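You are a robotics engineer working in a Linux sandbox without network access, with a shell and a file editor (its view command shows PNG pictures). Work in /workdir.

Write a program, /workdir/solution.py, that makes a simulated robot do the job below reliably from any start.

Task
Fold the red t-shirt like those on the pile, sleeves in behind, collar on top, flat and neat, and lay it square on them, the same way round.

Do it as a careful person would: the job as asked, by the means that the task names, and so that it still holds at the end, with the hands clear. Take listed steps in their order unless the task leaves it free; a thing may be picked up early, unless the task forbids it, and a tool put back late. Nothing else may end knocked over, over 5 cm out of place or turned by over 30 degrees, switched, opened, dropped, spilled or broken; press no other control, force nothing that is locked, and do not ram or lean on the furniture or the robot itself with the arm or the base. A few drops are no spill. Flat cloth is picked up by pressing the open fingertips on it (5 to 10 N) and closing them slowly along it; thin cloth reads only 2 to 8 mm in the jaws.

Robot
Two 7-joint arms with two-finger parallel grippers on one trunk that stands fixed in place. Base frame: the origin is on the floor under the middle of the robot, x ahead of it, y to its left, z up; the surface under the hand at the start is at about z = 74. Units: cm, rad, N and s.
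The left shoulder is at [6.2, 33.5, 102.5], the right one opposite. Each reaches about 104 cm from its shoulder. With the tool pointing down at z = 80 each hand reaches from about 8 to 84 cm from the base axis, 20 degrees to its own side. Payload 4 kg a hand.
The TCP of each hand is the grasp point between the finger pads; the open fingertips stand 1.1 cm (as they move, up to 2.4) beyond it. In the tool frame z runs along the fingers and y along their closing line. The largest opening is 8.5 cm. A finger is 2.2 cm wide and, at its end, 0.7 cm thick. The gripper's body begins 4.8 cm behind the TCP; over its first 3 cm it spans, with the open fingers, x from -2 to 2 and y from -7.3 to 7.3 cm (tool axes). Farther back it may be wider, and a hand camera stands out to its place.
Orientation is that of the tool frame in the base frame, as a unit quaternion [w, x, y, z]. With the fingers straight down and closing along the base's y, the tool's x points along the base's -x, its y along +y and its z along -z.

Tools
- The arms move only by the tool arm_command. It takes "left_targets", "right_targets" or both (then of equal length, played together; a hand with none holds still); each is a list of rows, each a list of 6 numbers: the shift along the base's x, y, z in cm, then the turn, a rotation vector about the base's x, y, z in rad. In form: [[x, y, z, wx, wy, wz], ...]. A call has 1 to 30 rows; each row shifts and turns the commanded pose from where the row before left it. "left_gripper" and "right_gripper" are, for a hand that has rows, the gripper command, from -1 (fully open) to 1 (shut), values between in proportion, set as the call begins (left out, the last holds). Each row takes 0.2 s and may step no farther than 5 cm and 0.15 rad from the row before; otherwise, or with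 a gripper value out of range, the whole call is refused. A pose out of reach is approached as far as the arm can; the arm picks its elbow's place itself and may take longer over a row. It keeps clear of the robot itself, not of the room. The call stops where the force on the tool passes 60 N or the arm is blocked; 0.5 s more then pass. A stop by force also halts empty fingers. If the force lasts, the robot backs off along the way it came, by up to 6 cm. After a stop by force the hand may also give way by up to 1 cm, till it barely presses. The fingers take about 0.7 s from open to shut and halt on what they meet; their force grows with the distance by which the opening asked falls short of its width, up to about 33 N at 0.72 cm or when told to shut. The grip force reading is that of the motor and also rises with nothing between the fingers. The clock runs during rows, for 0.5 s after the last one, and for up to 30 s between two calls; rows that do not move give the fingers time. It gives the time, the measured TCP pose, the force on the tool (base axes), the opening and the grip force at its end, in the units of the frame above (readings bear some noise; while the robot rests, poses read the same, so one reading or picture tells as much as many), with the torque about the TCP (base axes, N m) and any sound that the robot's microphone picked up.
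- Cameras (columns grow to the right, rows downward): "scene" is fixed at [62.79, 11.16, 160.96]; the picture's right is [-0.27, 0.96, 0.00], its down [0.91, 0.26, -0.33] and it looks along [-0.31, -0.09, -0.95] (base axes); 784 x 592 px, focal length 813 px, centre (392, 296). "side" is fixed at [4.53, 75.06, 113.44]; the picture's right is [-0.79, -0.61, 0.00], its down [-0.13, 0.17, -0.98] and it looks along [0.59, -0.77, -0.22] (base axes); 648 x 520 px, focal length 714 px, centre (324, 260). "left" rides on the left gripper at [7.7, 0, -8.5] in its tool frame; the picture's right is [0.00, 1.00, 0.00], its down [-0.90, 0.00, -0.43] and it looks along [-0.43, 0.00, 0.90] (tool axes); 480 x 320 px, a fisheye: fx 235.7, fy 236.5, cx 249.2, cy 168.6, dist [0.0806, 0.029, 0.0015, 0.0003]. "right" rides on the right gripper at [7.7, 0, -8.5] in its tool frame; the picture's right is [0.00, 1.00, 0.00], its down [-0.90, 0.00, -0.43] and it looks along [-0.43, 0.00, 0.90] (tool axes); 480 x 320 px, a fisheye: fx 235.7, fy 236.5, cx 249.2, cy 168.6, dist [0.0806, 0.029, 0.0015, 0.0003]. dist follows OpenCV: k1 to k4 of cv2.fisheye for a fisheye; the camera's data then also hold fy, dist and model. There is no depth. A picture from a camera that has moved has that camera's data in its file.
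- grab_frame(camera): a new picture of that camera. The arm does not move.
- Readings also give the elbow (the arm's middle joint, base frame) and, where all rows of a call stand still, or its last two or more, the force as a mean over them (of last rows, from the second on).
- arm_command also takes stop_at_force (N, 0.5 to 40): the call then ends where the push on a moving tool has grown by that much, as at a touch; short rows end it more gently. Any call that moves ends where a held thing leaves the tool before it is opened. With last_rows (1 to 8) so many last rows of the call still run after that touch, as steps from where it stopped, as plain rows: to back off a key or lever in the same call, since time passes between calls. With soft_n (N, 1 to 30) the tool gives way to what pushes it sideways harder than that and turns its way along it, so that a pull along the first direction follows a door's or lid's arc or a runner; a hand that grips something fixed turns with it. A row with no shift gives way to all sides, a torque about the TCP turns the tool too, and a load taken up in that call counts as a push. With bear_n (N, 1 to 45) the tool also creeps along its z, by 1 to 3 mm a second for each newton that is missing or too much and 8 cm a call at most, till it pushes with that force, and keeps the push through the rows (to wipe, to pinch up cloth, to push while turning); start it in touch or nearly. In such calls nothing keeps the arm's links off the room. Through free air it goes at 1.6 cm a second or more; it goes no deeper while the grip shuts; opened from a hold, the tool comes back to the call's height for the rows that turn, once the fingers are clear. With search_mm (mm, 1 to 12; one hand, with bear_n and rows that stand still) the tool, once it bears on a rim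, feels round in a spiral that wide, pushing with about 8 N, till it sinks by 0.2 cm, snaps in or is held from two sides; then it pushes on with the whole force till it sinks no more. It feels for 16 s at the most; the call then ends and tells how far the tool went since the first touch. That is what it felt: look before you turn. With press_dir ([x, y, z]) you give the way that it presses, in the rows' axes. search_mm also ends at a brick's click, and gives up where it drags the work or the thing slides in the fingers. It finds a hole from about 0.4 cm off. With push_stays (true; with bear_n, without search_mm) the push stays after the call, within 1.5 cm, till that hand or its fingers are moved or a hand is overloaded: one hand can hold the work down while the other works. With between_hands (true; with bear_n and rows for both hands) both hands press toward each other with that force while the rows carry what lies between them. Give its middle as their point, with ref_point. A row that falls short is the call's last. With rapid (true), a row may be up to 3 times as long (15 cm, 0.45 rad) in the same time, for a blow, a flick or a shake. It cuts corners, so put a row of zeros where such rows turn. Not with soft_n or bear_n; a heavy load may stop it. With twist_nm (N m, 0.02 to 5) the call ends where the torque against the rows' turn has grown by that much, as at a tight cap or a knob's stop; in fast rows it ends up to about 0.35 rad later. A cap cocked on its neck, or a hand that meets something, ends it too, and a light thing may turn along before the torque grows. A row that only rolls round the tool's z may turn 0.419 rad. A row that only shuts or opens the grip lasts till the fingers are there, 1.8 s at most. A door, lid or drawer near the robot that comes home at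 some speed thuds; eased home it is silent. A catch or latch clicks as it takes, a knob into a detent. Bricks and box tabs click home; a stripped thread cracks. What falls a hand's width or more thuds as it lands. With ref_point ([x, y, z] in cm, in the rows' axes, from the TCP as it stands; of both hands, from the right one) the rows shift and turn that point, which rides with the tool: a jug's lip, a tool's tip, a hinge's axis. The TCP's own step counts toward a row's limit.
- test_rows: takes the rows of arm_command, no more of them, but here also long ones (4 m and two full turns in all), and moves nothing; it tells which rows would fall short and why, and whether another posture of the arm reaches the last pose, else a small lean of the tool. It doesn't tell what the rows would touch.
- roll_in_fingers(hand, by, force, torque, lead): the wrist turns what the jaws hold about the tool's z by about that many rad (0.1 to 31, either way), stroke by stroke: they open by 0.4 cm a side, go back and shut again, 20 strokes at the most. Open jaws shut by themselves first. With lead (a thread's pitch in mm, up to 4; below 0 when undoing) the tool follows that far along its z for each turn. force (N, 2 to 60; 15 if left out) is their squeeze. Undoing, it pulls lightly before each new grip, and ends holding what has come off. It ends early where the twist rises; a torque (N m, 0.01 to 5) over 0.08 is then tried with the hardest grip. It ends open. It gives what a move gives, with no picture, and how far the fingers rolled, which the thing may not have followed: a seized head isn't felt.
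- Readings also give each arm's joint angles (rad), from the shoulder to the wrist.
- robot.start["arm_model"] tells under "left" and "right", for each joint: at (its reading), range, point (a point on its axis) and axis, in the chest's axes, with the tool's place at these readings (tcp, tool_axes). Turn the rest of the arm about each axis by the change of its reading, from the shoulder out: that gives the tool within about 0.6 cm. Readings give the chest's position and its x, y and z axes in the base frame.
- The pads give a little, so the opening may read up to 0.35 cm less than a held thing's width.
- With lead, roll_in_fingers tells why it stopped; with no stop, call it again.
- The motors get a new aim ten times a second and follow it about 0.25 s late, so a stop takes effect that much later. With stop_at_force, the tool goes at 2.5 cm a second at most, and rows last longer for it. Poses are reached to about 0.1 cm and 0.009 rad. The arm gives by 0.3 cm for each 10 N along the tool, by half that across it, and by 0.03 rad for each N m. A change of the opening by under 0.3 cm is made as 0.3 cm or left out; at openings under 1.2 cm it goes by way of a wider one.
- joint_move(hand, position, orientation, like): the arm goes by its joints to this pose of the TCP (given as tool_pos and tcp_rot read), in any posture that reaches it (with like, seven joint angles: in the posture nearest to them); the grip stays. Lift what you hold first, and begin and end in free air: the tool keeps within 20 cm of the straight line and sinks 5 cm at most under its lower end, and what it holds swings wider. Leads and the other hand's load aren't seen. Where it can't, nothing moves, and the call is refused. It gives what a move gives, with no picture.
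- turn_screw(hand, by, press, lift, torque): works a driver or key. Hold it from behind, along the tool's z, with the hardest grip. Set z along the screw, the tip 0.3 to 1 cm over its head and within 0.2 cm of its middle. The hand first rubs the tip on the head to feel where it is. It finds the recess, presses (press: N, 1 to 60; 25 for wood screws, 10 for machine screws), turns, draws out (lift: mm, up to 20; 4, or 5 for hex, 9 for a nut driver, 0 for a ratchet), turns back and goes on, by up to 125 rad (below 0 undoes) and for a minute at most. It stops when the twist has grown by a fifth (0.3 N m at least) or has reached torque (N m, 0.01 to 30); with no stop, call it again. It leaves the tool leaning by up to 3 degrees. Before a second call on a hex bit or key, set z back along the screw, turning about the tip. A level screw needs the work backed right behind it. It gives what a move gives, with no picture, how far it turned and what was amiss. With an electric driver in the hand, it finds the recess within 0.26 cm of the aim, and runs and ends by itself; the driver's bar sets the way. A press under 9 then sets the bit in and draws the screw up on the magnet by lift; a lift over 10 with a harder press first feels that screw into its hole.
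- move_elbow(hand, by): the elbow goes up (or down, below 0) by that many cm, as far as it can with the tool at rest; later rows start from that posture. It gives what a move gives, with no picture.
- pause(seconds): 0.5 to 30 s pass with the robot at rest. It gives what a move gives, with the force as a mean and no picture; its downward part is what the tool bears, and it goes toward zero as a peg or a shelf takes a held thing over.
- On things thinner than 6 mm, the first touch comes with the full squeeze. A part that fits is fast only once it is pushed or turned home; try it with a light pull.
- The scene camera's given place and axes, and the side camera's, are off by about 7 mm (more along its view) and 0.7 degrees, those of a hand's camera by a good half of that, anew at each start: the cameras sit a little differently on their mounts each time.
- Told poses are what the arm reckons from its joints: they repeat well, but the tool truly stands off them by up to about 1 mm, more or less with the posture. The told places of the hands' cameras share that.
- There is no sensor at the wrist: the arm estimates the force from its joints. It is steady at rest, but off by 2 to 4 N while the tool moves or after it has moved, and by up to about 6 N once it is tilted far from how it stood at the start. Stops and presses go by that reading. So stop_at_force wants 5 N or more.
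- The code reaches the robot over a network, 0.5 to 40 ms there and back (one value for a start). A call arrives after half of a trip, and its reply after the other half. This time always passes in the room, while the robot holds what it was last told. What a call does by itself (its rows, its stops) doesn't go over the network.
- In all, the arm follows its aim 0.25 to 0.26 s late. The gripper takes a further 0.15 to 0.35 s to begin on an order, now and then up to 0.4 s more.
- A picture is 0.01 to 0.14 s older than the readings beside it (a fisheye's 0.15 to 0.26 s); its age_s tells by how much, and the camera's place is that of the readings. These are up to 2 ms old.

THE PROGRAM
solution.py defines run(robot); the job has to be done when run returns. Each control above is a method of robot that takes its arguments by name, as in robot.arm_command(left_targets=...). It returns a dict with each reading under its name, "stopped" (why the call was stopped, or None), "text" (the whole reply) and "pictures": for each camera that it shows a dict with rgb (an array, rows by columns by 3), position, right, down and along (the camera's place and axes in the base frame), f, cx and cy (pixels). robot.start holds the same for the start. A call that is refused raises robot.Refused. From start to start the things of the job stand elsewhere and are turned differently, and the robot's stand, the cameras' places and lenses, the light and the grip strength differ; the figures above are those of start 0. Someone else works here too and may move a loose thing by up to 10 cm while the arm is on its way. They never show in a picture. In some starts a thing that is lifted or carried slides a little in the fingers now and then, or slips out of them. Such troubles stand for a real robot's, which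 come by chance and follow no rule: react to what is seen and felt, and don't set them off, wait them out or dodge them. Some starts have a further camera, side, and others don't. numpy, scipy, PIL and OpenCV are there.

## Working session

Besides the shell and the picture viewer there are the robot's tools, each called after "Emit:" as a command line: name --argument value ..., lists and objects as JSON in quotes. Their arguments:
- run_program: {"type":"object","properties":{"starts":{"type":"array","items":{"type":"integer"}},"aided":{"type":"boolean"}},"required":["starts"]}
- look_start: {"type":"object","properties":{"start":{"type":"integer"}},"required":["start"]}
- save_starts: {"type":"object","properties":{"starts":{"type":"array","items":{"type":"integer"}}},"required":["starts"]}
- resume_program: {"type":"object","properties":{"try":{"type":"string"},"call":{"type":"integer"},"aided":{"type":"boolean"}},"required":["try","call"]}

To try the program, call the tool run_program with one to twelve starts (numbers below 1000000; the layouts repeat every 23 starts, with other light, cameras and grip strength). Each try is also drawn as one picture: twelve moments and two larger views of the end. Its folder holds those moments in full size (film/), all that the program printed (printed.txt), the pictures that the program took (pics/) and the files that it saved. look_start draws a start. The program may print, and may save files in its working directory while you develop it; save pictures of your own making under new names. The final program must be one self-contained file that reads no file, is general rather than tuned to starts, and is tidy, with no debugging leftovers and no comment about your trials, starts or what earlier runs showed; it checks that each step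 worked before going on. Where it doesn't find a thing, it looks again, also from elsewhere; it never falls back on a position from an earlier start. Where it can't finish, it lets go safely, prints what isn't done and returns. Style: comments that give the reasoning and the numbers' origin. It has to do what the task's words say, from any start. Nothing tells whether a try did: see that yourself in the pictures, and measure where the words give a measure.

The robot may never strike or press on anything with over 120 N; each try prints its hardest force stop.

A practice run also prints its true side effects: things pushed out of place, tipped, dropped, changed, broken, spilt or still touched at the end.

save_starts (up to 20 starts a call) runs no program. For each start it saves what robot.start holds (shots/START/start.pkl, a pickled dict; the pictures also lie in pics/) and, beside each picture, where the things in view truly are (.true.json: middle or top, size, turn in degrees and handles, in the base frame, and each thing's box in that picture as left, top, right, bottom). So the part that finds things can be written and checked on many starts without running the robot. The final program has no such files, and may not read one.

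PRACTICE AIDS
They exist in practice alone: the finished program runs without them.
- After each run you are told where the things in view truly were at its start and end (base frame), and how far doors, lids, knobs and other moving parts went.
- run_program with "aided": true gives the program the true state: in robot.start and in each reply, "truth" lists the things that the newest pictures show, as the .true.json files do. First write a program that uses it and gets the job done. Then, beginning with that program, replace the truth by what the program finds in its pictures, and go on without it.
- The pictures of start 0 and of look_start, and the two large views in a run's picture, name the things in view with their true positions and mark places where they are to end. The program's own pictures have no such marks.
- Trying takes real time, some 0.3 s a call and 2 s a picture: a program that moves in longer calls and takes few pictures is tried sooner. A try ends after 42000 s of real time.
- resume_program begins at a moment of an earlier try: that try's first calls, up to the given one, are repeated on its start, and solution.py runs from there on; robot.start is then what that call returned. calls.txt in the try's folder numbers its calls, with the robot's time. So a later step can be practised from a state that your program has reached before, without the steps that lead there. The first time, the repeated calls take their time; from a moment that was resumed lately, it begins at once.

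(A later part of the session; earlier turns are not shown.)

```bash
cd /workdir; cat w/a_motion.py
```

```text
"""Folds the red t-shirt and lays it on the pile.

The heap is drawn out and spread by its corners till the hem lies free. Hung by the hem, the shirt
is laid flat on its face. Both sides are folded onto its back and the shoulders onto the hem, and
both hands carry it to the pile. Lengths are in cm, angles in rad.
"""
from contextlib import suppress

import cv2
import numpy as np
from scipy.spatial.transform import Rotation

LEFT, RIGHT = "left", "right"
HANDS = (LEFT, RIGHT)
SIDE = {LEFT: 1, RIGHT: -1}
OTHER = {LEFT: RIGHT, RIGHT: LEFT}
UP = np.array([0.0, 0.0, 1.0])


class Mishap(Exception):
    """A step did not work as planned; the job starts again from a fresh look."""


class Missed(Mishap):
    """The cloth was not where the fingers went for it; the step can be tried again."""


def require(condition, otherwise):
    if not condition:
        raise Mishap(otherwise)


# ---------------------------------------------------------------- plane geometry

def unit(a):
    return np.stack([np.cos(a), np.sin(a)], -1)


def angle(v):
    v = np.asarray(v)
    return np.arctan2(v[..., 1], v[..., 0])


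def wrap(a):
    return (a + np.pi) % (2 * np.pi) - np.pi


def length(v):
    return np.linalg.norm(v, axis=-1)


def placed(place, points):
    """Points (u ahead, v to the left) of the frame place = (x, y, turn), in the base frame."""
    place, points = np.asarray(place, float), np.asarray(points, float)
    ahead, left = unit(place[..., 2]), unit(place[..., 2] + np.pi / 2)
    return place[..., :2] + points[..., :1] * ahead + points[..., 1:] * left


def seen_from(place, points):
    """The inverse of placed."""
    d = np.asarray(points, float) - place[:2]
    return np.stack([d @ unit(place[2]), d @ unit(place[2] + np.pi / 2)], -1)


def ahead_of(place, by):
    return place + np.r_[by * unit(place[2]), 0]


def lattice(us, vs):
    return np.stack(np.meshgrid(us, vs, indexing="ij"), -1)


def along_line(points, step):
    """Evenly spaced points along a polyline."""
    points = np.asarray(points, float)
    run = np.r_[0, np.cumsum(length(np.diff(points, axis=0)))]
    at = np.arange(0, run[-1], step)
    return np.stack([np.interp(at, run, column) for column in points.T], -1)


# ---------------------------------------------------------------- the arms
# A pose is (x, y, z, heading, lean x, lean y): the place of the shut fingertips, the compass
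# direction of the camera's side of the hand, and how far the fingers point away from straight down.

SHOULDER = {hand: np.array([6.2, 33.4 * SIDE[hand], 102.5]) for hand in HANDS}
UPPER_ARM, FOREARM, HAND_LENGTH = 42.1, 31.45, 33.35    # from the joints of the arm model
FULL_STRETCH = 71.0                                     # shoulder to wrist; the elbow is straight at 73.5
TIP = 2.4                                               # shut fingertips beyond the TCP
CAMERA = np.array([7.7, 0.0, -8.5 - TIP])               # from the fingertips, in tool axes
WIDE_OPEN = 8.5


def tool_axes(pose):
    c, s = unit(pose[3])
    straight_down = np.array([[c, s, 0], [s, -c, 0], [0, 0, -1.0]])
    return Rotation.from_rotvec([pose[5], -pose[4], 0]).as_matrix() @ straight_down


def bearing(hand, point):
    return angle(np.asarray(point)[..., :2] - SHOULDER[hand][:2])


def raised(pose, by):
    return pose + np.array([0, 0, by, 0, 0, 0])


def nearer_hand(point):
    return min(HANDS, key=lambda hand: length(point - SHOULDER[hand][:2]))


def wrist(point, lean):
    tilt = length(lean)[..., None]
    return point - HAND_LENGTH * np.concatenate([lean * np.sinc(tilt / np.pi), -np.cos(tilt)], -1)


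def stretch(hand, point, lean):
    return length(wrist(point, lean) - SHOULDER[hand])


def cramp(hand, point, lean):
    """How far the wrist is too near. The elbow shuts at 30 cm, and an upright upper arm makes
    the shoulder spin round: the wrist keeps 7.5 cm more than a forearm from that elbow."""
    arm = wrist(point, lean) - SHOULDER[hand]
    return np.maximum(np.maximum(33 - length(arm), FOREARM + 7.5 - length(arm - UPPER_ARM * UP)), 0)


def in_air(hand, xy, z, heading, lean=(0.0, 0.0)):
    """The pose at a point with the given lean, changed along the arm as little as reach allows."""
    point, extra = np.r_[xy, z], np.arange(-0.9, 1.8, 0.01)
    leans = lean + extra[:, None] * unit(bearing(hand, xy))
    need = stretch(hand, point, leans)
    beyond = np.maximum(need - max(69.0, need.min() + 0.6), 0) + cramp(hand, point, leans)
    return np.r_[point, heading, leans[np.argmin(beyond + np.abs(extra))]]


def facing_out(hand, xy, heading, later=0.0):
    """Of the two headings along a line, the one that points away from the shoulder halfway
    through a later turn of the wrist."""
    out = bearing(hand, xy) - later / 2
    return out + (heading - out + np.pi / 2) % np.pi - np.pi / 2


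def on_cloth(hand, xy, z, heading, opening, lean=np.zeros(2)):
    """The pose that sets the open fingers down at height z, or None if out of reach.

    To reach farther the hand adds to the given lean only square to its closing line, which keeps
    both tips at their heights; where that is not enough, its heading gives way toward the arm's.
    """
    pitch, roll = lean @ unit(heading), lean @ unit(heading + np.pi / 2)
    short = np.interp(opening, [0, 2, 4, 6, 8.5], [0, 0.05, 0.23, 0.55, 1.3])    # open fingers are shorter
    z += (opening / 2 + 0.35) * abs(np.sin(roll)) - short
    off = heading - bearing(hand, xy)
    way = 1 if abs(off) < np.pi / 2 else -1
    for share, most in ((0, 0.6), (0.25, 0.6), (0.5, 0.6), (0.75, 0.7), (1, 1.1)):
        turned = heading - share * ((off + np.pi / 2) % np.pi - np.pi / 2)
        # Leaning back by over 0.6 rad would bring the camera down on the table.
        for tilt in way * np.arange(way * pitch, most if way > 0 else 0.6, 0.02):
            # A leaning finger, 2.2 cm wide, stands on one corner.
            point = np.r_[xy + 0.5 * np.clip(4 * tilt, -1, 1) * unit(turned), z + 1.1 * abs(np.sin(tilt))]
            lean = tilt * unit(turned) + roll * unit(turned + np.pi / 2)
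            if max(stretch(hand, point + dz * UP, lean) for dz in (0, 2.5)) < FULL_STRETCH:
                return np.r_[point, turned, lean]
    return None


class Arms:
    """Moves the hands through poses and keeps track of where they were sent."""

    def __init__(self, robot):
        self.robot, self.reading = robot, robot.start
        self.aim = {hand: self.unwound(hand) for hand in HANDS}
        self.mount = {hand: np.zeros(6) for hand in HANDS}

    def call(self, control, **arguments):
        try:
            self.reading = control(**arguments)
        except self.robot.Refused as refusal:
            raise Mishap("a move was refused: %s" % refusal) from None

    def unwound(self, hand):
        """The measured pose; the last joint tells which way round its heading is wound."""
        wound = -SIDE[hand] * self.reading[hand + "_joint angles"][6]
        return self.measured(hand, bearing(hand, self.reading[hand + "_tool_pos"]) + wound)

    def untangle(self):
        """An arm whose shoulder is turned round backward soon meets its limits: turn it forward."""
        for hand in HANDS:
            if abs(self.reading[hand + "_joint angles"][0]) > 1.5:
                pose = np.r_[SHOULDER[hand] + (40, 0, 4), 0, 0, 0]
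                turn = np.roll(Rotation.from_matrix(tool_axes(pose)).as_quat(), 1)
                self.call(self.robot.joint_move, hand=hand, position=(pose[:3] + TIP * UP).tolist(),
                          orientation=turn.tolist(), like=[0, 0.35, 0, 1.45, 0, 1.4, 0])
                self.aim[hand] = self.unwound(hand)

    def measured(self, hand, heading):
        axes = Rotation.from_quat(np.roll(self.reading[hand + "_tcp_rot"], -1)).as_matrix()
        fingers = axes[:, 2]
        lean = unit(angle(fingers)) * np.arccos(np.clip(-fingers[2], -1, 1))
        upright = Rotation.from_rotvec([-lean[1], lean[0], 0]).apply(axes[:, 0])
        tip = self.reading[hand + "_tool_pos"] + TIP * fingers
        return np.r_[tip, heading + wrap(angle(upright) - heading), lean]

    def opening(self, hand):
        return self.reading[hand + "_gripper_width"]

    def holds(self, hand):
        """Shut fingers read 0 when empty, and from 0.07 to 1 with cloth between them."""
        return 0.03 < self.opening(hand) < 1.8

    @staticmethod
    def rows(start, end, count):
        poses = np.linspace(start, end, count + 1)
        axes = np.array([tool_axes(pose) for pose in poses])
        shifts = np.diff(poses[:, :3] - TIP * axes[:, :, 2], axis=0)
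        turns = Rotation.from_matrix(axes[1:] @ axes[:-1].transpose(0, 2, 1)).as_rotvec()
        return np.hstack([shifts, turns])

    def move(self, paths, opening=None, **options):
        """Takes each hand through its list of poses, all in step; opening is set at the start."""
        rows, sent = {hand: [] for hand in paths}, {hand: [self.aim[hand]] for hand in paths}
        for poses in zip(*paths.values()):
            count = 1
            while True:
                leg = {h: self.rows(sent[h][-1], pose, count) for h, pose in zip(paths, poses)}
                every = np.vstack(list(leg.values()))
                excess = max(length(every[:, :3]).max() / 4.95, length(every[:, 3:]).max() / 0.148)
                if excess <= 1:
                    break
                count = max(count + 1, int(count * excess))
            for hand, pose in zip(paths, poses):
                rows[hand] += leg[hand].tolist()
                sent[hand] += list(np.linspace(sent[hand][-1], pose, count + 1)[1:])
        total = len(sent[hand]) - 1
        if opening is not None:
            options.update({hand + "_gripper": 1 - 2 * opening / WIDE_OPEN for hand in paths})
        for first in range(0, total, 30):
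            last = min(first + 30, total)
            targets = {hand + "_targets": rows[hand][first:last] for hand in paths}
            self.call(self.robot.arm_command, **targets, **options)
            trouble = self.reading["stopped"] or ("out of reach" in self.reading["text"] and "out of reach")
            for hand in paths:
                goal = sent[hand][last]
                reached = self.measured(hand, (sent[hand][first][3] + goal[3]) / 2)
                if length(reached[:3] - goal[:3]) > 2:
                    trouble = trouble or "the %s hand fell short" % hand
            for hand in paths:
                passed = np.array(sent[hand][first:last + 1])
                nearest = passed[np.argmin(length(passed[:, :3] - self.reading[hand + "_tool_pos"]))]
                self.aim[hand] = self.measured(hand, nearest[3]) if trouble else passed[-1]
            require(not trouble, trouble)

    def picture(self, hand):
        """A picture by this hand's camera, with balls that cover the other arm."""
        shot = dict(self.robot.grab_frame(camera=hand)["pictures"][hand], hand=hand)
        pose = self.aim[OTHER[hand]]
        axes = tool_axes(pose)
        limb = [pose[:3] - 4 * axes[:, 2], pose[:3] - HAND_LENGTH * axes[:, 2],
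                self.reading[OTHER[hand] + "_elbow"], SHOULDER[OTHER[hand]]]
        shot["balls"] = [(point, 7.5) for point in along_line(limb, 7)] + [(pose[:3] + axes @ CAMERA, 5)]
        return remounted(shot, self.mount[hand])
```

```bash
cd /workdir; cat w/b_vision.py
```

```text
# ---------------------------------------------------------------- seeing

CAMERA_AXES = ("right", "down", "along")


def resample(shot, points):
    """A fisheye picture's colours at these points, and how well it sees each (0: not at all)."""
    rays = (points - shot["position"]).astype(np.float32)
    x, y, z = (rays @ np.float32(shot[axis]) for axis in CAMERA_AXES)
    off_axis = np.hypot(x, y) + 1e-6
    theta = np.arctan2(off_axis, z)
    scale = theta * np.polyval(np.r_[shot["dist"][::-1], 1].astype(np.float32), theta ** 2) / off_axis
    col = np.float32(shot["cx"] + shot["f"] * scale * x)
    row = np.float32(shot["cy"] + shot["fy"] * scale * y)
    rgb = cv2.remap(np.ascontiguousarray(shot["rgb"][..., :3]), col, row, cv2.INTER_LINEAR)
    # The hand's own fingers fill the picture from 25 rows under its centre on.
    border = np.minimum(np.minimum(col, shot["rgb"].shape[1] - 1 - col), np.minimum(row, shot["cy"] + 22 - row))
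    distance = length(rays)
    weight = np.clip(border / 12, 0, 1) * (rays[..., 2] / distance) ** 4 * (30 / distance) ** 2
    for centre, radius in shot["balls"]:
        to_ball = np.float32(centre - shot["position"])
        nearest = np.clip(rays @ to_ball / distance, 0, distance)
        weight[to_ball @ to_ball - 2 * nearest * (rays @ to_ball) / distance + nearest ** 2 < radius ** 2] = 0
    return rgb, weight


def chroma(rgb):
    """log(R/G) and log(G/B): these stay the same in light and shade."""
    return -np.diff(np.log(np.float32(rgb) + 4), axis=-1)


def redness(rgb):
    """1 for the shirt, 0 for all else. log(RB/G^2) is about 0.6 for red and 0 or less for wood."""
    tint = chroma(rgb)
    return np.clip((np.minimum(tint[..., 0] - tint[..., 1], tint[..., 0] - 0.2) - 0.1) / 0.3, 0, 1)


def disc(radius):
    return cv2.getStructuringElement(cv2.MORPH_ELLIPSE, (2 * int(radius) + 1,) * 2)


def remounted(shot, error):
    """The picture's data with the camera shifted (cm) and turned (rad) along its own axes."""
    axes = np.array([shot[name] for name in CAMERA_AXES])
    turned = Rotation.from_rotvec(error[3:] @ axes).apply(axes)
    return dict(shot, position=shot["position"] + error[:3] @ axes, **dict(zip(CAMERA_AXES, turned)))


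def mount_errors(shots, points, bare, cell):
    """The error of each hand camera's mount: that which makes the grain of the bare table fall
    on the same places in all pictures. Least squares, from coarse to fine."""
    expected = np.tile([0.4, 0.4, 0.4, 0.006, 0.006, 0.006], 2)     # 4 mm and 0.35 degrees
    errors = np.zeros(12)
    for blur in np.array([0.8, 0.8, 0.8, 0.5, 0.5, 0.5, 0.3, 0.3, 0.3]) / cell:
        grains, weights, slopes = [], [], []
        for shot in shots:
            own = slice(0, 6) if shot["hand"] == LEFT else slice(6, 12)
            shot = remounted(shot, errors[own])
            rgb, weight = resample(shot, points)
            light, valid = np.log(rgb.sum(-1, dtype=np.float32) + 30), np.float32(bare & (weight > 0))
            fine, coarse = (cv2.GaussianBlur(light * valid, (0, 0), s) / (cv2.GaussianBlur(valid, (0, 0), s) + 1e-6)
                            for s in (blur, 2 * blur))
            grain, weight = fine - coarse, np.sqrt(weight) * cv2.erode(valid, disc(3 * blur))
            # How the grain at each point changes if the ray to it shifts or turns with the camera.
            rays, (dx, dy) = (points - shot["position"])[::2, ::2], np.array(np.gradient(grain, cell))[:, ::2, ::2]
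            change = np.dstack([-dx, -dy, (dx * rays[..., 0] + dy * rays[..., 1]) / rays[..., 2]])
            axes = np.array([shot[name] for name in CAMERA_AXES])
            slope = np.zeros(dx.shape + (12,))
            slope[..., own] = np.dstack([change @ axes.T, np.cross(rays, change) @ axes.T])
            grains.append(grain[::2, ::2, None]), weights.append(weight[::2, ::2, None]), slopes.append(slope)
        weights = np.array(weights)
        both = np.concatenate([slopes, grains], -1)
        both -= (both * weights).sum(0) / (weights.sum(0) + 1e-9)
        # Shadows and glints differ between the pictures, and count less.
        rows = (both * np.sqrt(weights / (1 + (both[..., 12:] / 0.01) ** 2)))[weights[..., 0] > 0] / 0.05
        normal = rows.T @ rows
        errors -= np.linalg.solve(normal[:12, :12] + np.diag(expected ** -2.0), normal[:12, 12] + errors / expected ** 2)
    return {LEFT: errors[:6], RIGHT: errors[6:]}


class TopView:
    """Several pictures thrown onto the level z and merged, as if seen from straight above."""

    def __init__(self, shots, centre, half, z, cell=0.2):
        self.cell, self.z, self.origin = cell, z, np.asarray(centre[:2], float) - half
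        steps = np.arange(0, 2 * half, cell)
        self.xy = self.origin + lattice(steps, steps)
        points = np.dstack([self.xy, np.full(self.xy.shape[:2], z)])
        self.layers = [resample(shot, points) for shot in shots]
        self.weight = sum(weight for _, weight in self.layers)

    def merged(self, score):
        return sum(score(rgb) * weight for rgb, weight in self.layers) / (self.weight + 1e-9)

    def at(self, image, points):
        """The image's values at points of the base frame."""
        index = np.rint((np.asarray(points) - self.origin) / self.cell).astype(int)
        index = np.clip(index, 0, image.shape[0] - 1)
        return image[index[..., 0], index[..., 1]]

    def shape(self, mask, thinnest=0.4):
        """The largest patch of a mask, or None if there is none."""
        mask = cv2.morphologyEx(np.uint8(mask), cv2.MORPH_OPEN, disc(thinnest / self.cell))
        contours, _ = cv2.findContours(mask, cv2.RETR_EXTERNAL, cv2.CHAIN_APPROX_NONE)
        contour = max(contours, key=cv2.contourArea, default=None)
        if contour is None or cv2.contourArea(contour) * self.cell ** 2 < 40:
            return None
        return Shape(self, contour)

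    def red(self):
        return self.shape(self.merged(redness) > 0.5)


class Shape:
    """A patch on a top view, with its outline running anticlockwise in steps of STEP."""

    STEP = 0.5

    def __init__(self, view, contour):
        self.view = view
        self.mask = cv2.drawContours(np.zeros(view.weight.shape, np.uint8), [contour], 0, 1, -1)
        self.area = self.mask.sum() * view.cell ** 2
        self.middle = view.xy[self.mask > 0].mean(0)
        inner, outer = (cv2.distanceTransform(m, cv2.DIST_L2, 5) for m in (self.mask, 1 - self.mask))
        self.signed = (inner - outer - (self.mask - 0.5)) * view.cell
        points = view.origin + contour[:, 0, ::-1] * view.cell
        if cv2.contourArea(np.float32(points), True) < 0:
            points = points[::-1]
        points = sum(np.roll(points, k, 0) for k in range(-2, 3)) / 5
        self.outline = along_line(np.vstack([points, points[:1]]), self.STEP)

    def depth(self, points):
        """How far inside the outline the points lie (below 0: outside)."""
        return self.view.at(self.signed, points)

    def whole(self):
        """Whether the pictures show all round the patch."""
        unseen = np.pad(self.view.weight[1:-1, 1:-1] <= 0, 1, constant_values=True)
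        return not (unseen & (self.signed > -1)).any()

    def edge(self, start, direction):
        """The point where a ray from inside leaves the patch."""
        ray = start + np.arange(0, 60, 0.1)[:, None] * direction
        return ray[np.argmax(self.depth(ray) < 0)]

    def corners(self, least=0.8):
        """Indices of the outline's points where it turns by over `least` rad within 3.5 cm."""
        k = int(3.5 / self.STEP)
        turn = wrap(angle(np.roll(self.outline, -k, 0) - self.outline)
                    - angle(self.outline - np.roll(self.outline, k, 0)))
        around = np.max([np.roll(turn, shift) for shift in range(-k, k + 1)], 0)
        return np.flatnonzero((turn >= around) & (turn > least))

    def inside_of(self, tip, by):
        """The point `by` in from a tip, toward the middle of the cloth round it, and that direction."""
        near = tip + lattice(*[np.arange(-4, 4.1, 0.25)] * 2).reshape(-1, 2)
        near = near[(length(near - tip) < 4) & (self.depth(near) > 0)]
        inward = angle(near.mean(0) - tip)
        return tip + by * unit(inward), inward

    def fit(self, border, place, shift, turn):
        """The place, near the given one, that lays the border on the outline, and the mean misfit."""
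        for _ in range(4):
            steps = np.linspace(-1, 1, 13)
            grid = np.stack(np.meshgrid(shift * steps, shift * steps, turn * steps), -1).reshape(-1, 3)
            points = placed((place + grid)[:, None], border)
            # Beyond 2 cm a point belongs to some other edge, and must not pull.
            misfit = np.minimum(np.abs(self.depth(points)), 2).mean(1) + 1e-3 * length(grid[:, :2])
            place = place + grid[np.argmin(misfit)]
            shift, turn = shift / 3, turn / 3
        return place, misfit.min()


class Box:
    """A rectangle on the table: its place (middle and direction) and size."""

    def __init__(self, place, long, wide):
        self.place, self.long, self.wide = place, long, wide

    def distance(self, points):
        """How far points lie outside it (below 0: inside)."""
        beyond = np.abs(seen_from(self.place, points)) - (self.long / 2, self.wide / 2)
        return length(np.maximum(beyond, 0)) + np.minimum(beyond.max(-1), 0)


def find_table_and_pile(view, shirt):
    """The table top as a Box, and the patch on it that is neither wood nor red (or None)."""
    tint = np.dstack([view.merged(lambda rgb: chroma(rgb)[..., k]) for k in (0, 1)])
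    wood = np.median(tint[(length(view.xy - shirt.middle) < 35) & (view.weight > 0)], axis=0)
    warmth = tint @ wood / (wood @ wood)
    light = view.merged(lambda rgb: np.log(rgb.sum(-1) + 30.0))
    dyed = (length(tint - warmth[..., None].clip(0, 1) * wood) > 0.3) & (view.weight > 0)
    plain = (view.weight > 0) & (cv2.dilate(np.uint8(dyed), disc(3 / view.cell)) == 0)
    # Going out from the shirt in each direction, the table ends at the first long straight line
    # across which colour and brightness jump: by 0.4 or more, where planks and shadows give 0.25.
    out, across, turns = np.arange(4, 120, 0.5), np.arange(-30, 30.1, 2), np.radians(np.arange(360))
    edges = []
    for turn in turns:
        points = placed(np.r_[shirt.middle, turn], lattice(out, across))
        warm, bright, known = (view.at(image, points) for image in (warmth, light, plain))
        jump = (warm[:-4] - warm[4:] + np.abs(bright[:-4] - bright[4:])) * (known[:-4] & known[4:])
        line = np.percentile(jump, 40, axis=1)
        first = np.argmax(line >= min(0.35, 0.9 * line.max()))
        at = first + np.argmax(line[first:first + 5])
        edges.append((out[at + 2], np.minimum(jump[at], 1).mean()) if line[at] > 0.15 else (out[-1], 0))
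    edges = np.array(edges).reshape(4, 90, 2)
    best = np.argmax(edges[..., 1].sum(0))
    ahead, left, behind, right = edges[:, best, 0]
    middle = placed(np.r_[shirt.middle, turns[best]], ((ahead - behind) / 2, (left - right) / 2))
    table = Box(np.r_[middle, turns[best]], ahead + behind, left + right)
    other = (length(tint - wood) > 0.3) & (view.weight > 0) & (table.distance(view.xy) < -2) & (shirt.signed < -1)
    return table, view.shape(other & dyed, thinnest=4) or view.shape(other, thinnest=6)


def folded_outline(long, wide):
    """A folded shirt round its middle. The shoulders slope by 2 cm and the neck dips by 1.1."""
    u, v = long / 2, wide / 2
    half = [(-u, 0), (0.5 - u, v - 1.2), (2 - u, v - 0.6), (u - 2, v), (u - 1, 6.2), (u, 5.1), (u - 0.8, 2.8), (u - 1.1, 0)]
    return along_line(half + [(a, -b) for a, b in half[-2::-1]], 0.7)


class Folded(Box):
    """The box of a folded shirt, directed toward its collar."""

    def __init__(self, shape):
        self.shape = shape
        square = np.radians(cv2.minAreaRect(np.float32(shape.outline))[2])
        fits = []
        for turn in square + np.arange(4) * np.pi / 2:
            place = np.r_[shape.middle, wrap(turn)]
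            own = seen_from(place, shape.outline)
            place[:2] = placed(place, (own.min(0) + own.max(0)) / 2)
            size = np.ptp(own, axis=0)
            fits.append((*shape.fit(folded_outline(*size), place, 1.0, 0.1), size))
        fits.sort(key=lambda fit: fit[1])
        self.place, self.misfit, (self.long, self.wide) = fits[0]
        self.sure = fits[1][1] / fits[0][1]


# The red shirt laid flat, measured in pictures of it.
SHIRT_LENGTH = 43.0     # hem to the collar's tips
SHIRT_WIDTH = 30.5


def find_hem(shirt, toward_collar=None):
    """The hem's left and right corner if it lies free: a straight edge of the shirt's width
    between two corners, with cloth behind it and none beside it. Otherwise None."""
    best, outline = (1.7, None), shirt.outline
    corners = shirt.corners(0.6)
    for i in corners:
        for j in corners:
            span = length(outline[j] - outline[i])
            count = (j - i) % len(outline)
            if not 23 < span < 34 or count * shirt.STEP > 1.25 * span:
                continue
            place = np.r_[outline[j], angle(outline[j] - outline[i]) + np.pi / 2]
            bow = np.abs(seen_from(place, np.roll(outline, -i, 0)[:count])[:, 0]).max()
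            behind = shirt.depth(placed(place, lattice(np.arange(3, 14), np.linspace(3, span - 3, 12)))) > 0
            beside = shirt.depth(placed(place, lattice(np.arange(0, 7), [-6, -4, span + 4, span + 6]))) > 0
            doubt = bow / 3 + 8 * (1 - behind.mean()) + 3 * beside.mean() + abs(span - SHIRT_WIDTH + 1) / 5
            if toward_collar is not None:
                doubt += 0.6 * abs(wrap(place[2] - toward_collar))
            if doubt < best[0]:
                best = (doubt, (outline[i], outline[j]))
    return best[1]


def seam_strength(view, curve, places):
    """For each place of a curve, how much darker the cloth is on it than 0.6 cm to either side."""
    brightness = cv2.GaussianBlur(view.merged(lambda rgb: np.log(rgb.sum(-1) + 12.0)), (0, 0), 0.15 / view.cell)
    normal = unit(angle(np.gradient(curve, axis=0)) + np.pi / 2)
    on, inner, outer = (view.at(brightness, placed(places[:, None], curve + k * normal)) for k in (0, -0.6, 0.6))
    return np.clip(np.minimum(inner, outer) - on, -0.04, 0.04).mean(1)


def find_neck(view, guess):
    """The front neckline's place (midway between the collar's tips) near a guess, and how
    clearly it stands out from the plain cloth, in standard deviations."""
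    arc = np.linspace(-1.25, 1.25, 31)
    curve = np.stack([-5.6 * np.cos(arc), 5.7 * np.sin(arc)], -1)
    grid = np.stack(np.meshgrid(np.arange(-2.5, 2.6, 0.2), np.arange(-4, 4.1, 0.2), [0]), -1).reshape(-1, 3)
    places = np.c_[placed(guess, grid[:, :2]), guess[2] + grid[:, 2]]
    strength = seam_strength(view, curve, places)
    spread = 1.5 * np.median(np.abs(strength - np.median(strength)))
    return places[np.argmax(strength)], (strength.max() - np.median(strength)) / spread
```

```bash
cd /workdir; sed -n 1,420p w/c_job.py
```

```text
# ---------------------------------------------------------------- planning
# A cost tells, for each of many places of the shirt, how awkward a step is: 0 is easy, 10 is hard.
# The shirt's place is its middle, directed from the collar to the hem.

TABLE_Z = 74.0          # as the task gives it; good enough for planning, and felt before any pinch
HALF = SHIRT_LENGTH / 2
CUFF_SLANT = 0.3        # the sleeves' ends face this far from square, toward the hem
SLANT_COST = 1.5
DRAWS = (0, 4, 8, 12)


def posture(hand, xy, height=0.0, inward=None, roll=0.0):
    """The cost of having the fingertips at the points xy, and points along the arm there.
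    A hand that pinches along the direction `inward` may lean for reach only square to it."""
    tip, tilts = np.c_[xy, np.full(len(xy), TABLE_Z + height + 2.5)], np.arange(0, 1.35, 0.05)
    way = bearing(hand, xy) if inward is None else facing_out(hand, xy, inward + np.pi / 2)
    leans = tilts[:, None, None] * unit(way) + (0 if inward is None else roll * unit(inward))
    best = np.argmin(np.maximum(stretch(hand, tip, leans), FULL_STRETCH), 0)
    joint = wrist(tip, leans[best, np.arange(len(xy))])
    reach = length(joint - SHOULDER[hand])
    # The arm keeps its elbow up, in the upright plane through shoulder and wrist.
    arm = (joint - SHOULDER[hand]) / reach[:, None]
    above = UP - arm * arm[:, 2:]
    bend = np.arccos(np.minimum((reach ** 2 + UPPER_ARM ** 2 - FOREARM ** 2) / (2 * reach * UPPER_ARM), 1))[:, None]
    elbow = SHOULDER[hand] + UPPER_ARM * (np.cos(bend) * arm + np.sin(bend) * above / length(above)[:, None])
    limb = np.concatenate([np.linspace(tip, joint, 5)[1:], np.linspace(joint, elbow, 5)[1:]])
    # Pinches are sure up to a lean of 0.3 rad; held cloth minds a lean less.
    cost = (np.maximum(tilts[best] - (0.6 if height else 0.3), 0) / 0.25) ** 2
    return cost + 3 * np.maximum(reach - FULL_STRETCH, 0) ** 2 + (np.maximum(34 - reach, 0) / 4) ** 2, limb


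def strain(postures):
    """The cost of {hand: posture}. The arms are up to 15 cm thick, and must not cross."""
    (left_cost, left), (right_cost, right) = postures[LEFT], postures[RIGHT]
    gap = length(left[:, None] - right).min((0, 1))
    crossed = np.all([bearing(hand, right[3]) > bearing(hand, left[3]) for hand in HANDS], 0)
    return left_cost + right_cost + (np.maximum(15 - gap, 0) / 1.5) ** 2 + 100 * crossed


def strain_at(points):
    """The cost of pinching at {hand: point}."""
    return strain({hand: posture(hand, point[None]) for hand, point in points.items()})[0]


def shared_out(points):
    """Gives one of two points to each hand."""
    return min((dict(zip(HANDS, order)) for order in (points, points[::-1])), key=strain_at)


def side_by_side(places, u, v, height=0.0, inward=None, roll=0.0):
    """The cost of the hands at (u, v) and (u, -v); `inward` is the left one's, from the axis."""
    return strain({hand: posture(hand, placed(places, (u, side * v)), height,
                                 None if inward is None else places[:, 2] + side * inward, roll)
                   for hand, side in SIDE.items()})


def side_fold_costs(places, side):
    """The cost of a side fold for each (hand at the cuff, slant of the pinch at the hem's corner).
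    That corner can be taken by its side edge (slant 0), by the hem (1.5) or in between."""
    inward, costs = places[:, 2] - side * np.pi / 2, {}

    def at(u, v):
        return placed(places, (u, side * v))

    for hand, other in OTHER.items():
        cuff = posture(hand, at(-7, 21), 0, inward - side * CUFF_SLANT)
        end = strain({hand: posture(hand, at(-7, -2), 2), other: posture(other, at(19.5, 5.5), 2)})
        for slant in (0, 0.4, 0.8, 1.15, 1.5):
            hem = posture(other, at(19.1 + 1.3 * slant, 14.7 - 1.3 * slant), 0, inward - side * slant)
            costs[hand, slant] = strain({hand: cuff, other: hem}) + end + SLANT_COST * slant
    return costs


def least(costs):
    return np.min(list(costs.values()), 0)


def cheapest(costs):
    return min(costs, key=lambda choice: costs[choice][0])


def mirrored(half):
    return half + [(u, -v) for u, v in half[::-1]]


class Planner:
    """Chooses where on the table to work."""

    def __init__(self, table, pile):
        self.table, self.pile = table, pile

    def crowding(self, places, points):
        """The cost of having cloth at these points: it should lie 4 cm from the pile and the
        table's edge, and 11 cm (a hand with its camera) from the edges where walls may stand."""
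        facing_robot = np.argmin(np.cos(self.table.place[2] + np.arange(4) * np.pi / 2))
        cost = 0
        for point in points:
            spot = placed(places, point)
            own = seen_from(self.table.place, spot)
            edges = np.hstack([(self.table.long / 2, self.table.wide / 2) - sign * own for sign in (1, -1)])
            room = np.minimum(edges.min(1), self.pile.distance(spot) - 1)
            cost = cost + (np.maximum(4 - room, 0) / 2.5) ** 2 + 2 * np.maximum(-room, 0) ** 2
            cost = cost + (np.maximum(11 - np.delete(edges, facing_robot, 1).min(1), 0) / 3) ** 2
        return cost

    def best_place(self, cloth, *steps):
        """The cheapest place for the outline `cloth`; each step is a function that gives costs."""
        grid = np.meshgrid(np.arange(34, 86, 2.0), np.arange(-60, 61, 2.0), np.arange(-1.4, 1.41, 0.1))
        places, outline = np.stack(grid, -1).reshape(-1, 3), along_line(cloth + cloth[:1], 7)
        cost = 0.3 * np.abs(places[:, 2]) + self.crowding(places, np.vstack([outline, outline[::3] / 2, [(0, 0)]]))
        for step in steps:
            hopeful = cost < cost.min() + 25
            places = places[hopeful]
            cost = cost[hopeful] + step(places)
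        return places[np.argmin(cost)]

    def fold_costs(self, places):
        """The cost of all folds for each (side folded first, how far the shirt is drawn that way
        before it). Drawing it nearer brings the other side within reach of both hands."""
        costs = {}
        for side in (1, -1):
            first = least(side_fold_costs(places, side))
            for draw in DRAWS:
                drawn = np.c_[placed(places, (0, side * draw)), places[:, 2]]
                sides = np.maximum(first, least(side_fold_costs(drawn, side))) + least(side_fold_costs(drawn, -side))
                room = self.crowding(drawn, along_line([(HALF + 2, side * 9.5), (-HALF, side * 9.5)], 7))
                in_half = side_by_side(drawn, -19, 7.5, 0, 0) + side_by_side(drawn, 22, 7.5, 2)
                lift = side_by_side(drawn, 17, 8.5, 0, -np.pi / 2, SIDE_ROLL)
                costs[side, draw] = sides + room + in_half + lift + 0.15 * draw
        return costs


# ---------------------------------------------------------------- the job

PINCH_OPENING = 3.2     # gathers a ridge 1.5 cm high, which is enough to carry the shirt
SPREAD_V = 16.5
SPREAD_LIFT = 10.0
SPREAD_LEAN = 0.2
LINE = -0.1
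HEM_SLACK = 1.0
CUFF_SLACK = 0.5
CUFF_ARC = 0.7
CUFF_AT = -9.6
WIPE = 2.5
SIDE_WIPE = 3.5
CREASE = 2.1
HALF_ARC = 6.8
SIDE_ROLL = 0.28
SIDE_OPENING = 4.0
SCOOP = 0.4
PITCH = 0.3


class Job:
    def __init__(self, robot):
        self.arms = Arms(robot)
        self.table_z = TABLE_Z
        self.table = self.pile = self.pile_top = self.pile_tint = None
        self.shirt = None       # its outline, as last seen
        self.place = None       # where it lies or is to be laid
        self.folded = []        # the sides that are folded in
        self.packet = None      # its box, once it is folded in half

    @property
    def planner(self):
        return Planner(self.table, self.pile)

    # ------------------------------------------------------------ looking

    def parked(self, hand):
        return in_air(hand, SHOULDER[hand][:2] + (34, 12 * SIDE[hand]), self.table_z + 22, 0)

    def eye(self, hand, xy, height, target, heading):
        """The pose at xy, or as near as the arm easily gets, whose camera shows the target."""
        pose = np.r_[xy, self.table_z + height, heading, 0, 0]
        for _ in range(80):
            ray = np.r_[target, self.table_z] - pose[:3] - tool_axes(pose) @ CAMERA
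            # The middle of what the fingers leave free lies 0.12 rad behind their own direction.
            pose[4:] = unit(angle(ray)) * np.arctan2(length(ray[:2]), -ray[2]) + 0.12 * unit(heading)
            if cramp(hand, pose[:3], pose[4:]) > 0:
                pose[0] += 0.5
            elif stretch(hand, pose[:3], pose[4:]) > 70:
                pose[:2] -= 0.5 * unit(bearing(hand, pose))
        return pose

    def pictures(self, poses, hands=HANDS):
        """Goes to the poses and takes pictures; the last row lets the arms come to rest."""
        self.arms.move({hand: [pose, pose] for hand, pose in poses.items()})
        return [self.arms.picture(hand) for hand in hands]

    def from_above(self, target, height, aheads, turns=(0,)):
        """Pictures by the nearer hand, centred so far ahead of the target, at headings so far from its arm's."""
        self.rise()
        hand, shots = nearer_hand(target), []
        for heading in bearing(hand, target) + np.array(turns):
            for ahead in aheads:
                centre = target + ahead * unit(heading)
                eye = self.eye(hand, centre - (CAMERA[0] + 0.3 * ahead) * unit(heading), height, centre, heading)
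                shots += self.pictures({hand: eye, OTHER[hand]: self.parked(OTHER[hand])}, [hand])
        return shots

    def rise(self):
        """Lifts the empty hands clear of everything on the table."""
        aims = self.arms.aim
        low = [hand for hand in HANDS if aims[hand][2] < self.table_z + 12]
        if low:
            self.arms.move({h: [in_air(h, aims[h][:2], self.table_z + 14, aims[h][3], aims[h][4:])] for h in low})
        self.arms.untangle()

    def survey(self):
        """Looks over all that is in reach, more widely if need be. Returns the pile's rough place."""
        self.rise()
        shots, spots = [], {hand: np.array([38.0, 20 * SIDE[hand]]) for hand in HANDS}
        for spread in (0.0, 0.7, -0.5):
            for far in (-8, 22, 62):
                shots += self.pictures({h: self.eye(h, xy, 38, xy + far * unit(spread * SIDE[h]), spread * SIDE[h])
                                        for h, xy in spots.items()})
            view = TopView(shots, (55, 0), 100, self.table_z, 0.5)
            shirt = view.red()
            if shirt is not None:
                self.table, pile = find_table_and_pile(view, shirt)
                if pile is not None:
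                    self.shirt = shirt
                    return pile.middle
        raise Mishap("no red shirt or no pile in sight")

    def bare(self, points, pile):
        """How far the points lie from all that is not bare table."""
        return np.min([-self.table.distance(points), -self.shirt.depth(points), length(points - pile) - 16], 0)

    def feel_height(self, xy, start):
        """Touches what lies at xy, coming down from height start, and returns its height."""
        hand = nearer_hand(xy)
        low = on_cloth(hand, xy, self.table_z, bearing(hand, xy), 0)
        require(low is not None, "the pile is out of reach")
        over = in_air(hand, low[:2], start + 4, low[3])
        low[4:] = over[4:]
        self.arms.move({hand: [over, raised(over, -4)], OTHER[hand]: [self.parked(OTHER[hand])] * 2}, opening=0)
        for _ in range(5):
            try:
                self.arms.move({hand: [raised(low, -2)]}, stop_at_force=7)
                break
            except Mishap:
                # The force reading is noisy. After a true touch the hand can't go 4 mm deeper.
                touch = self.arms.aim[hand]
                self.arms.move({hand: [raised(touch, -0.4)]})
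                if self.arms.measured(hand, touch[3])[2] > touch[2] - 0.2:
                    self.arms.move({hand: [raised(touch, 3), in_air(hand, touch[:2], self.table_z + 18, touch[3])]},
                                   opening=PINCH_OPENING)
                    return touch[2] - 1.1 * np.sin(length(touch[4:]))
        raise Mishap("felt nothing where the pictures show a surface")

    def calibrate(self, pile):
        """Finds how the hand cameras sit on their mounts, from pictures at three headings."""
        shots = []
        for heading, x in ((1.4, 54), (0, 46), (0, 68), (-1.4, 54)):
            shots += self.pictures({h: self.eye(h, (50, 20 * side), 32, (x, 14 * side), heading * side)
                                    for h, side in SIDE.items()})
        xy = lattice(np.arange(28, 90, 0.25), np.arange(-55, 55, 0.25))
        points = np.dstack([xy, np.full(xy.shape[:2], self.table_z)])
        for hand, error in mount_errors(shots, points, self.bare(xy, pile) > 4, 0.25).items():
            self.arms.mount[hand] += error

    def like_pile(self, rgb):
        return np.clip(1.5 - length(chroma(rgb) - self.pile_tint) / 0.28, 0, 1)

    def look_at_pile(self, near):
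        """Finds the pile's top shirt. Pictures from opposite sides cancel what error the camera still has."""
        for height in (29, 40):
            # The shirt's outline lies about 1 cm under its top.
            view = TopView(self.from_above(near, height, (-4, 4), (1.4, -1.4)), near, 30, self.pile_top - 1)
            if self.pile is None:
                middle = length(view.xy - near) < 4
                self.pile_tint = np.median(np.vstack([chroma(rgb)[middle & (w > 0)] for rgb, w in view.layers]), 0)
            shape = view.shape(view.merged(self.like_pile) > 0.5, thinnest=0.6)
            if shape is not None and shape.whole():
                self.pile = Folded(shape)
                return
            near = near if shape is None else shape.middle
        raise Mishap("the pile is not in full view")

    def look_at_shirt(self, near, level=0.4, spread=11):
        """Looks till the shirt's whole outline, `level` over the table, is seen. From 38 cm up,
        a picture spans 42 cm; `spread` is how far the pictures lie to either side of the middle."""
        for _ in range(3):
            shots = self.from_above(near, 38, sorted({-spread, spread}))
            shirt = TopView(shots, near, 42, self.table_z + level).red()
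            if shirt is not None and shirt.whole():
                self.shirt = shirt
                return shirt
            if shirt is None:
                self.survey()
            near, spread = (shirt or self.shirt).middle, spread + 5
        raise Mishap("the shirt is not in full view")

    def get_bearings(self):
        near = self.survey()
        spots = lattice(np.arange(30, 70, 2), np.arange(-50, 50, 2)).reshape(-1, 2)
        reach = np.min([length(spots - SHOULDER[hand][:2]) for hand in HANDS], 0)
        spot = spots[np.argmax(np.minimum(self.bare(spots, near), 12) - np.abs(reach - 50) / 10)]
        self.table_z = self.feel_height(spot, self.table_z + 4)
        self.pile_top = self.feel_height(near, self.table_z + 12)
        require(self.pile_top > self.table_z + 1, "the pile is not where it was seen")
        self.calibrate(near)
        self.look_at_pile(near)

    # ------------------------------------------------------------ handling cloth

    def check_unmoved(self, hand, point):
        """A last look from close by: the cloth round the point must lie as the shirt was seen."""
        view = TopView([self.arms.picture(hand)], point, 6, self.shirt.view.z)
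        seen = (view.weight > 0) & (length(view.xy - point) < 5.5)
        depth = self.shirt.depth(view.xy)
        wrong = np.where(view.merged(redness) > 0.5, depth < -1.5, depth > 1.5)
        if wrong[seen].sum() > 0.15 * seen.sum():
            raise Missed("the shirt has been moved")

    def pinch(self, grips, opening=PINCH_OPENING, roll=0.0, apart=0.0, scoop=0.0, level=0.0, later=None):
        """Pinches the cloth at {hand: (point, direction of the closing line)}, `level` over the table.

        At an edge that direction points inward, and `roll` brings the outer finger down to the
        table while the inner one stands on the cloth. With scoop = 1 only the outer one travels.
        `apart` leans the hands away from each other, and `later` is {hand: the turn that follows}.
        """
        poses, shifts, middle = {}, {}, np.mean([xy for xy, _ in grips.values()], 0)
        for hand, (xy, inward) in grips.items():
            lean = roll * unit(inward) + apart * unit(angle(middle - xy))
            heading = facing_out(hand, xy, inward + np.pi / 2, later[hand] if later else 0)
            poses[hand] = on_cloth(hand, xy, self.table_z + level, heading, opening, lean)
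            shifts[hand] = opening / 2 * np.r_[scoop * unit(inward), -0.5 * np.sin(roll), 0, 0, 0]
            require(poses[hand] is not None, "the cloth is out of reach")
            require(level > 1 or self.pile.distance(xy) > 2.5, "the cloth lies too near the pile")
        self.arms.move({h: [in_air(h, pose[:2], pose[2] + 10, pose[3], pose[4:])] for h, pose in poses.items()},
                       opening=opening)
        for hand, (xy, _) in grips.items():
            self.check_unmoved(hand, xy)
        # At table height the tips press 5 to 10 N through the cloth; each mm deeper adds 3 N.
        for deeper in (0.0, 0.2, 0.4):
            self.arms.move({h: [raised(pose, up) for up in (2.5, 0.6, -deeper)] for h, pose in poses.items()})
            shares = (0.4, 0.8, 1, 1, 1) if scoop else (0,)
            self.arms.move({h: [self.arms.aim[h] + share * shifts[h] for share in shares] for h in poses}, opening=0)
            poses = {h: pose for h, pose in poses.items() if not self.arms.holds(h)}
            if not poses:
                return
            self.arms.move({h: [raised(pose, 2.5)] for h, pose in poses.items()}, opening=opening + 0.8)
        raise Missed("the fingers got no cloth")

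    def tip_grip(self, tip, by=2.0):
        """A pinch whose ridge points at a tip of the shirt."""
        point, inward = self.shirt.inside_of(tip, by)
        return point, inward + np.pi / 2

    def edge_grip(self, start, outward, inset=0.5):
        """A pinch of the edge that a ray from start meets: of the fingers' 3.2 cm, 1.1 lie beside it."""
        return self.shirt.edge(start, unit(outward)) - inset * unit(outward), outward + np.pi

    def lead(self, paths):
        """Moves hands that hold cloth. A leaning hand ends higher: its lower finger must not scrape."""
        self.arms.move({h: path[:-1] + [raised(path[-1], 1.2 * np.sin(length(path[-1][4:])))] for h, path in paths.items()})
        for hand in paths:
            require(self.arms.holds(hand), "the %s hand lost the cloth" % hand)

    def course(self, stations, apart=0.0, pitch=0.0):
        """The paths of both hands through stations (frame, span, height over the table). They
        stand side by side in each frame and turn with it, so the cloth is not twisted."""
        aims, paths = self.arms.aim, {hand: [] for hand in HANDS}
        start = here = np.r_[self.between(), length(aims[LEFT][:2] - aims[RIGHT][:2]), aims[LEFT][2], aims[RIGHT][2]]
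        for frame, span, height in stations:
            there = np.r_[frame[:2], here[2] + wrap(frame[2] - here[2]), span, [self.table_z + height] * 2]
            change = there - here
            far = np.hypot(length(change[:2]) + abs(change[2]) * span / 2, np.abs(change[4:]).max())
            for state in np.linspace(here, there, int(far / 4.3) + 2)[1:]:
                for hand, z in zip(HANDS, state[4:]):
                    outward = SIDE[hand] * unit(state[2] + np.pi / 2)
                    paths[hand].append(in_air(hand, state[:2] + state[3] / 2 * outward, z, aims[hand][3] + state[2] - start[2],
                                              pitch * unit(state[2]) - apart * outward))
            here = there
        return paths

    def between(self):
        """The frame midway between the hands, with the left hand to its left."""
        left, right = (self.arms.aim[hand][:2] for hand in HANDS)
        return np.r_[(left + right) / 2, angle(left - right) - np.pi / 2]

    def span(self):
        return length(self.arms.aim[LEFT][:3] - self.arms.aim[RIGHT][:3])

    def toward(self, frame, share):
        """A frame part of the way from between the hands to another one."""
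        here = self.between()
        return here + share * np.r_[frame[:2] - here[:2], wrap(frame[2] - here[2])]

    def let_go(self, hands=HANDS):
        aims = self.arms.aim
        self.arms.move({h: [in_air(h, aims[h][:2], aims[h][2] + up, aims[h][3], aims[h][4:]) for up in (0, 3, 12)]
                        for h in hands}, opening=PINCH_OPENING + 0.5)

    def wipe_off(self, ways, far=None):
        """Opens the fingers and slides them on along {hand: direction} before they lift, so that
        the rear finger strokes down the edge that the pinch has turned up."""
        aims, far = self.arms.aim, far or WIPE
        self.arms.move({h: [aims[h]] for h in ways}, opening=3.0)
        self.arms.move({h: [in_air(h, aims[h][:2] + on * far * unit(way), aims[h][2] + up, aims[h][3], aims[h][4:])
                            for on, up in ((0.45, 0), (1, 0.4), (1.1, 4), (0.8, 11))] for h, way in ways.items()})

    def put_down(self):
        """Whatever went wrong: lays what hangs from the hands on the free table, and lets go."""
        aims = self.arms.aim
        laden = [hand for hand in HANDS if self.arms.holds(hand) and aims[hand][2] > self.table_z + 8]
        empty = [hand for hand in HANDS if hand not in laden]
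        if empty:
            with suppress(Mishap):
                self.let_go(empty)
                self.arms.move({hand: [self.parked(hand)] for hand in empty})
        if laden:
            shift = self.place[:2] - np.mean([aims[hand][:2] for hand in laden], 0)
            with suppress(Mishap):
                self.arms.move({h: [in_air(h, aims[h][:2] + shift, z, aims[h][3]) for z in (aims[h][2], self.table_z + 6)]
```

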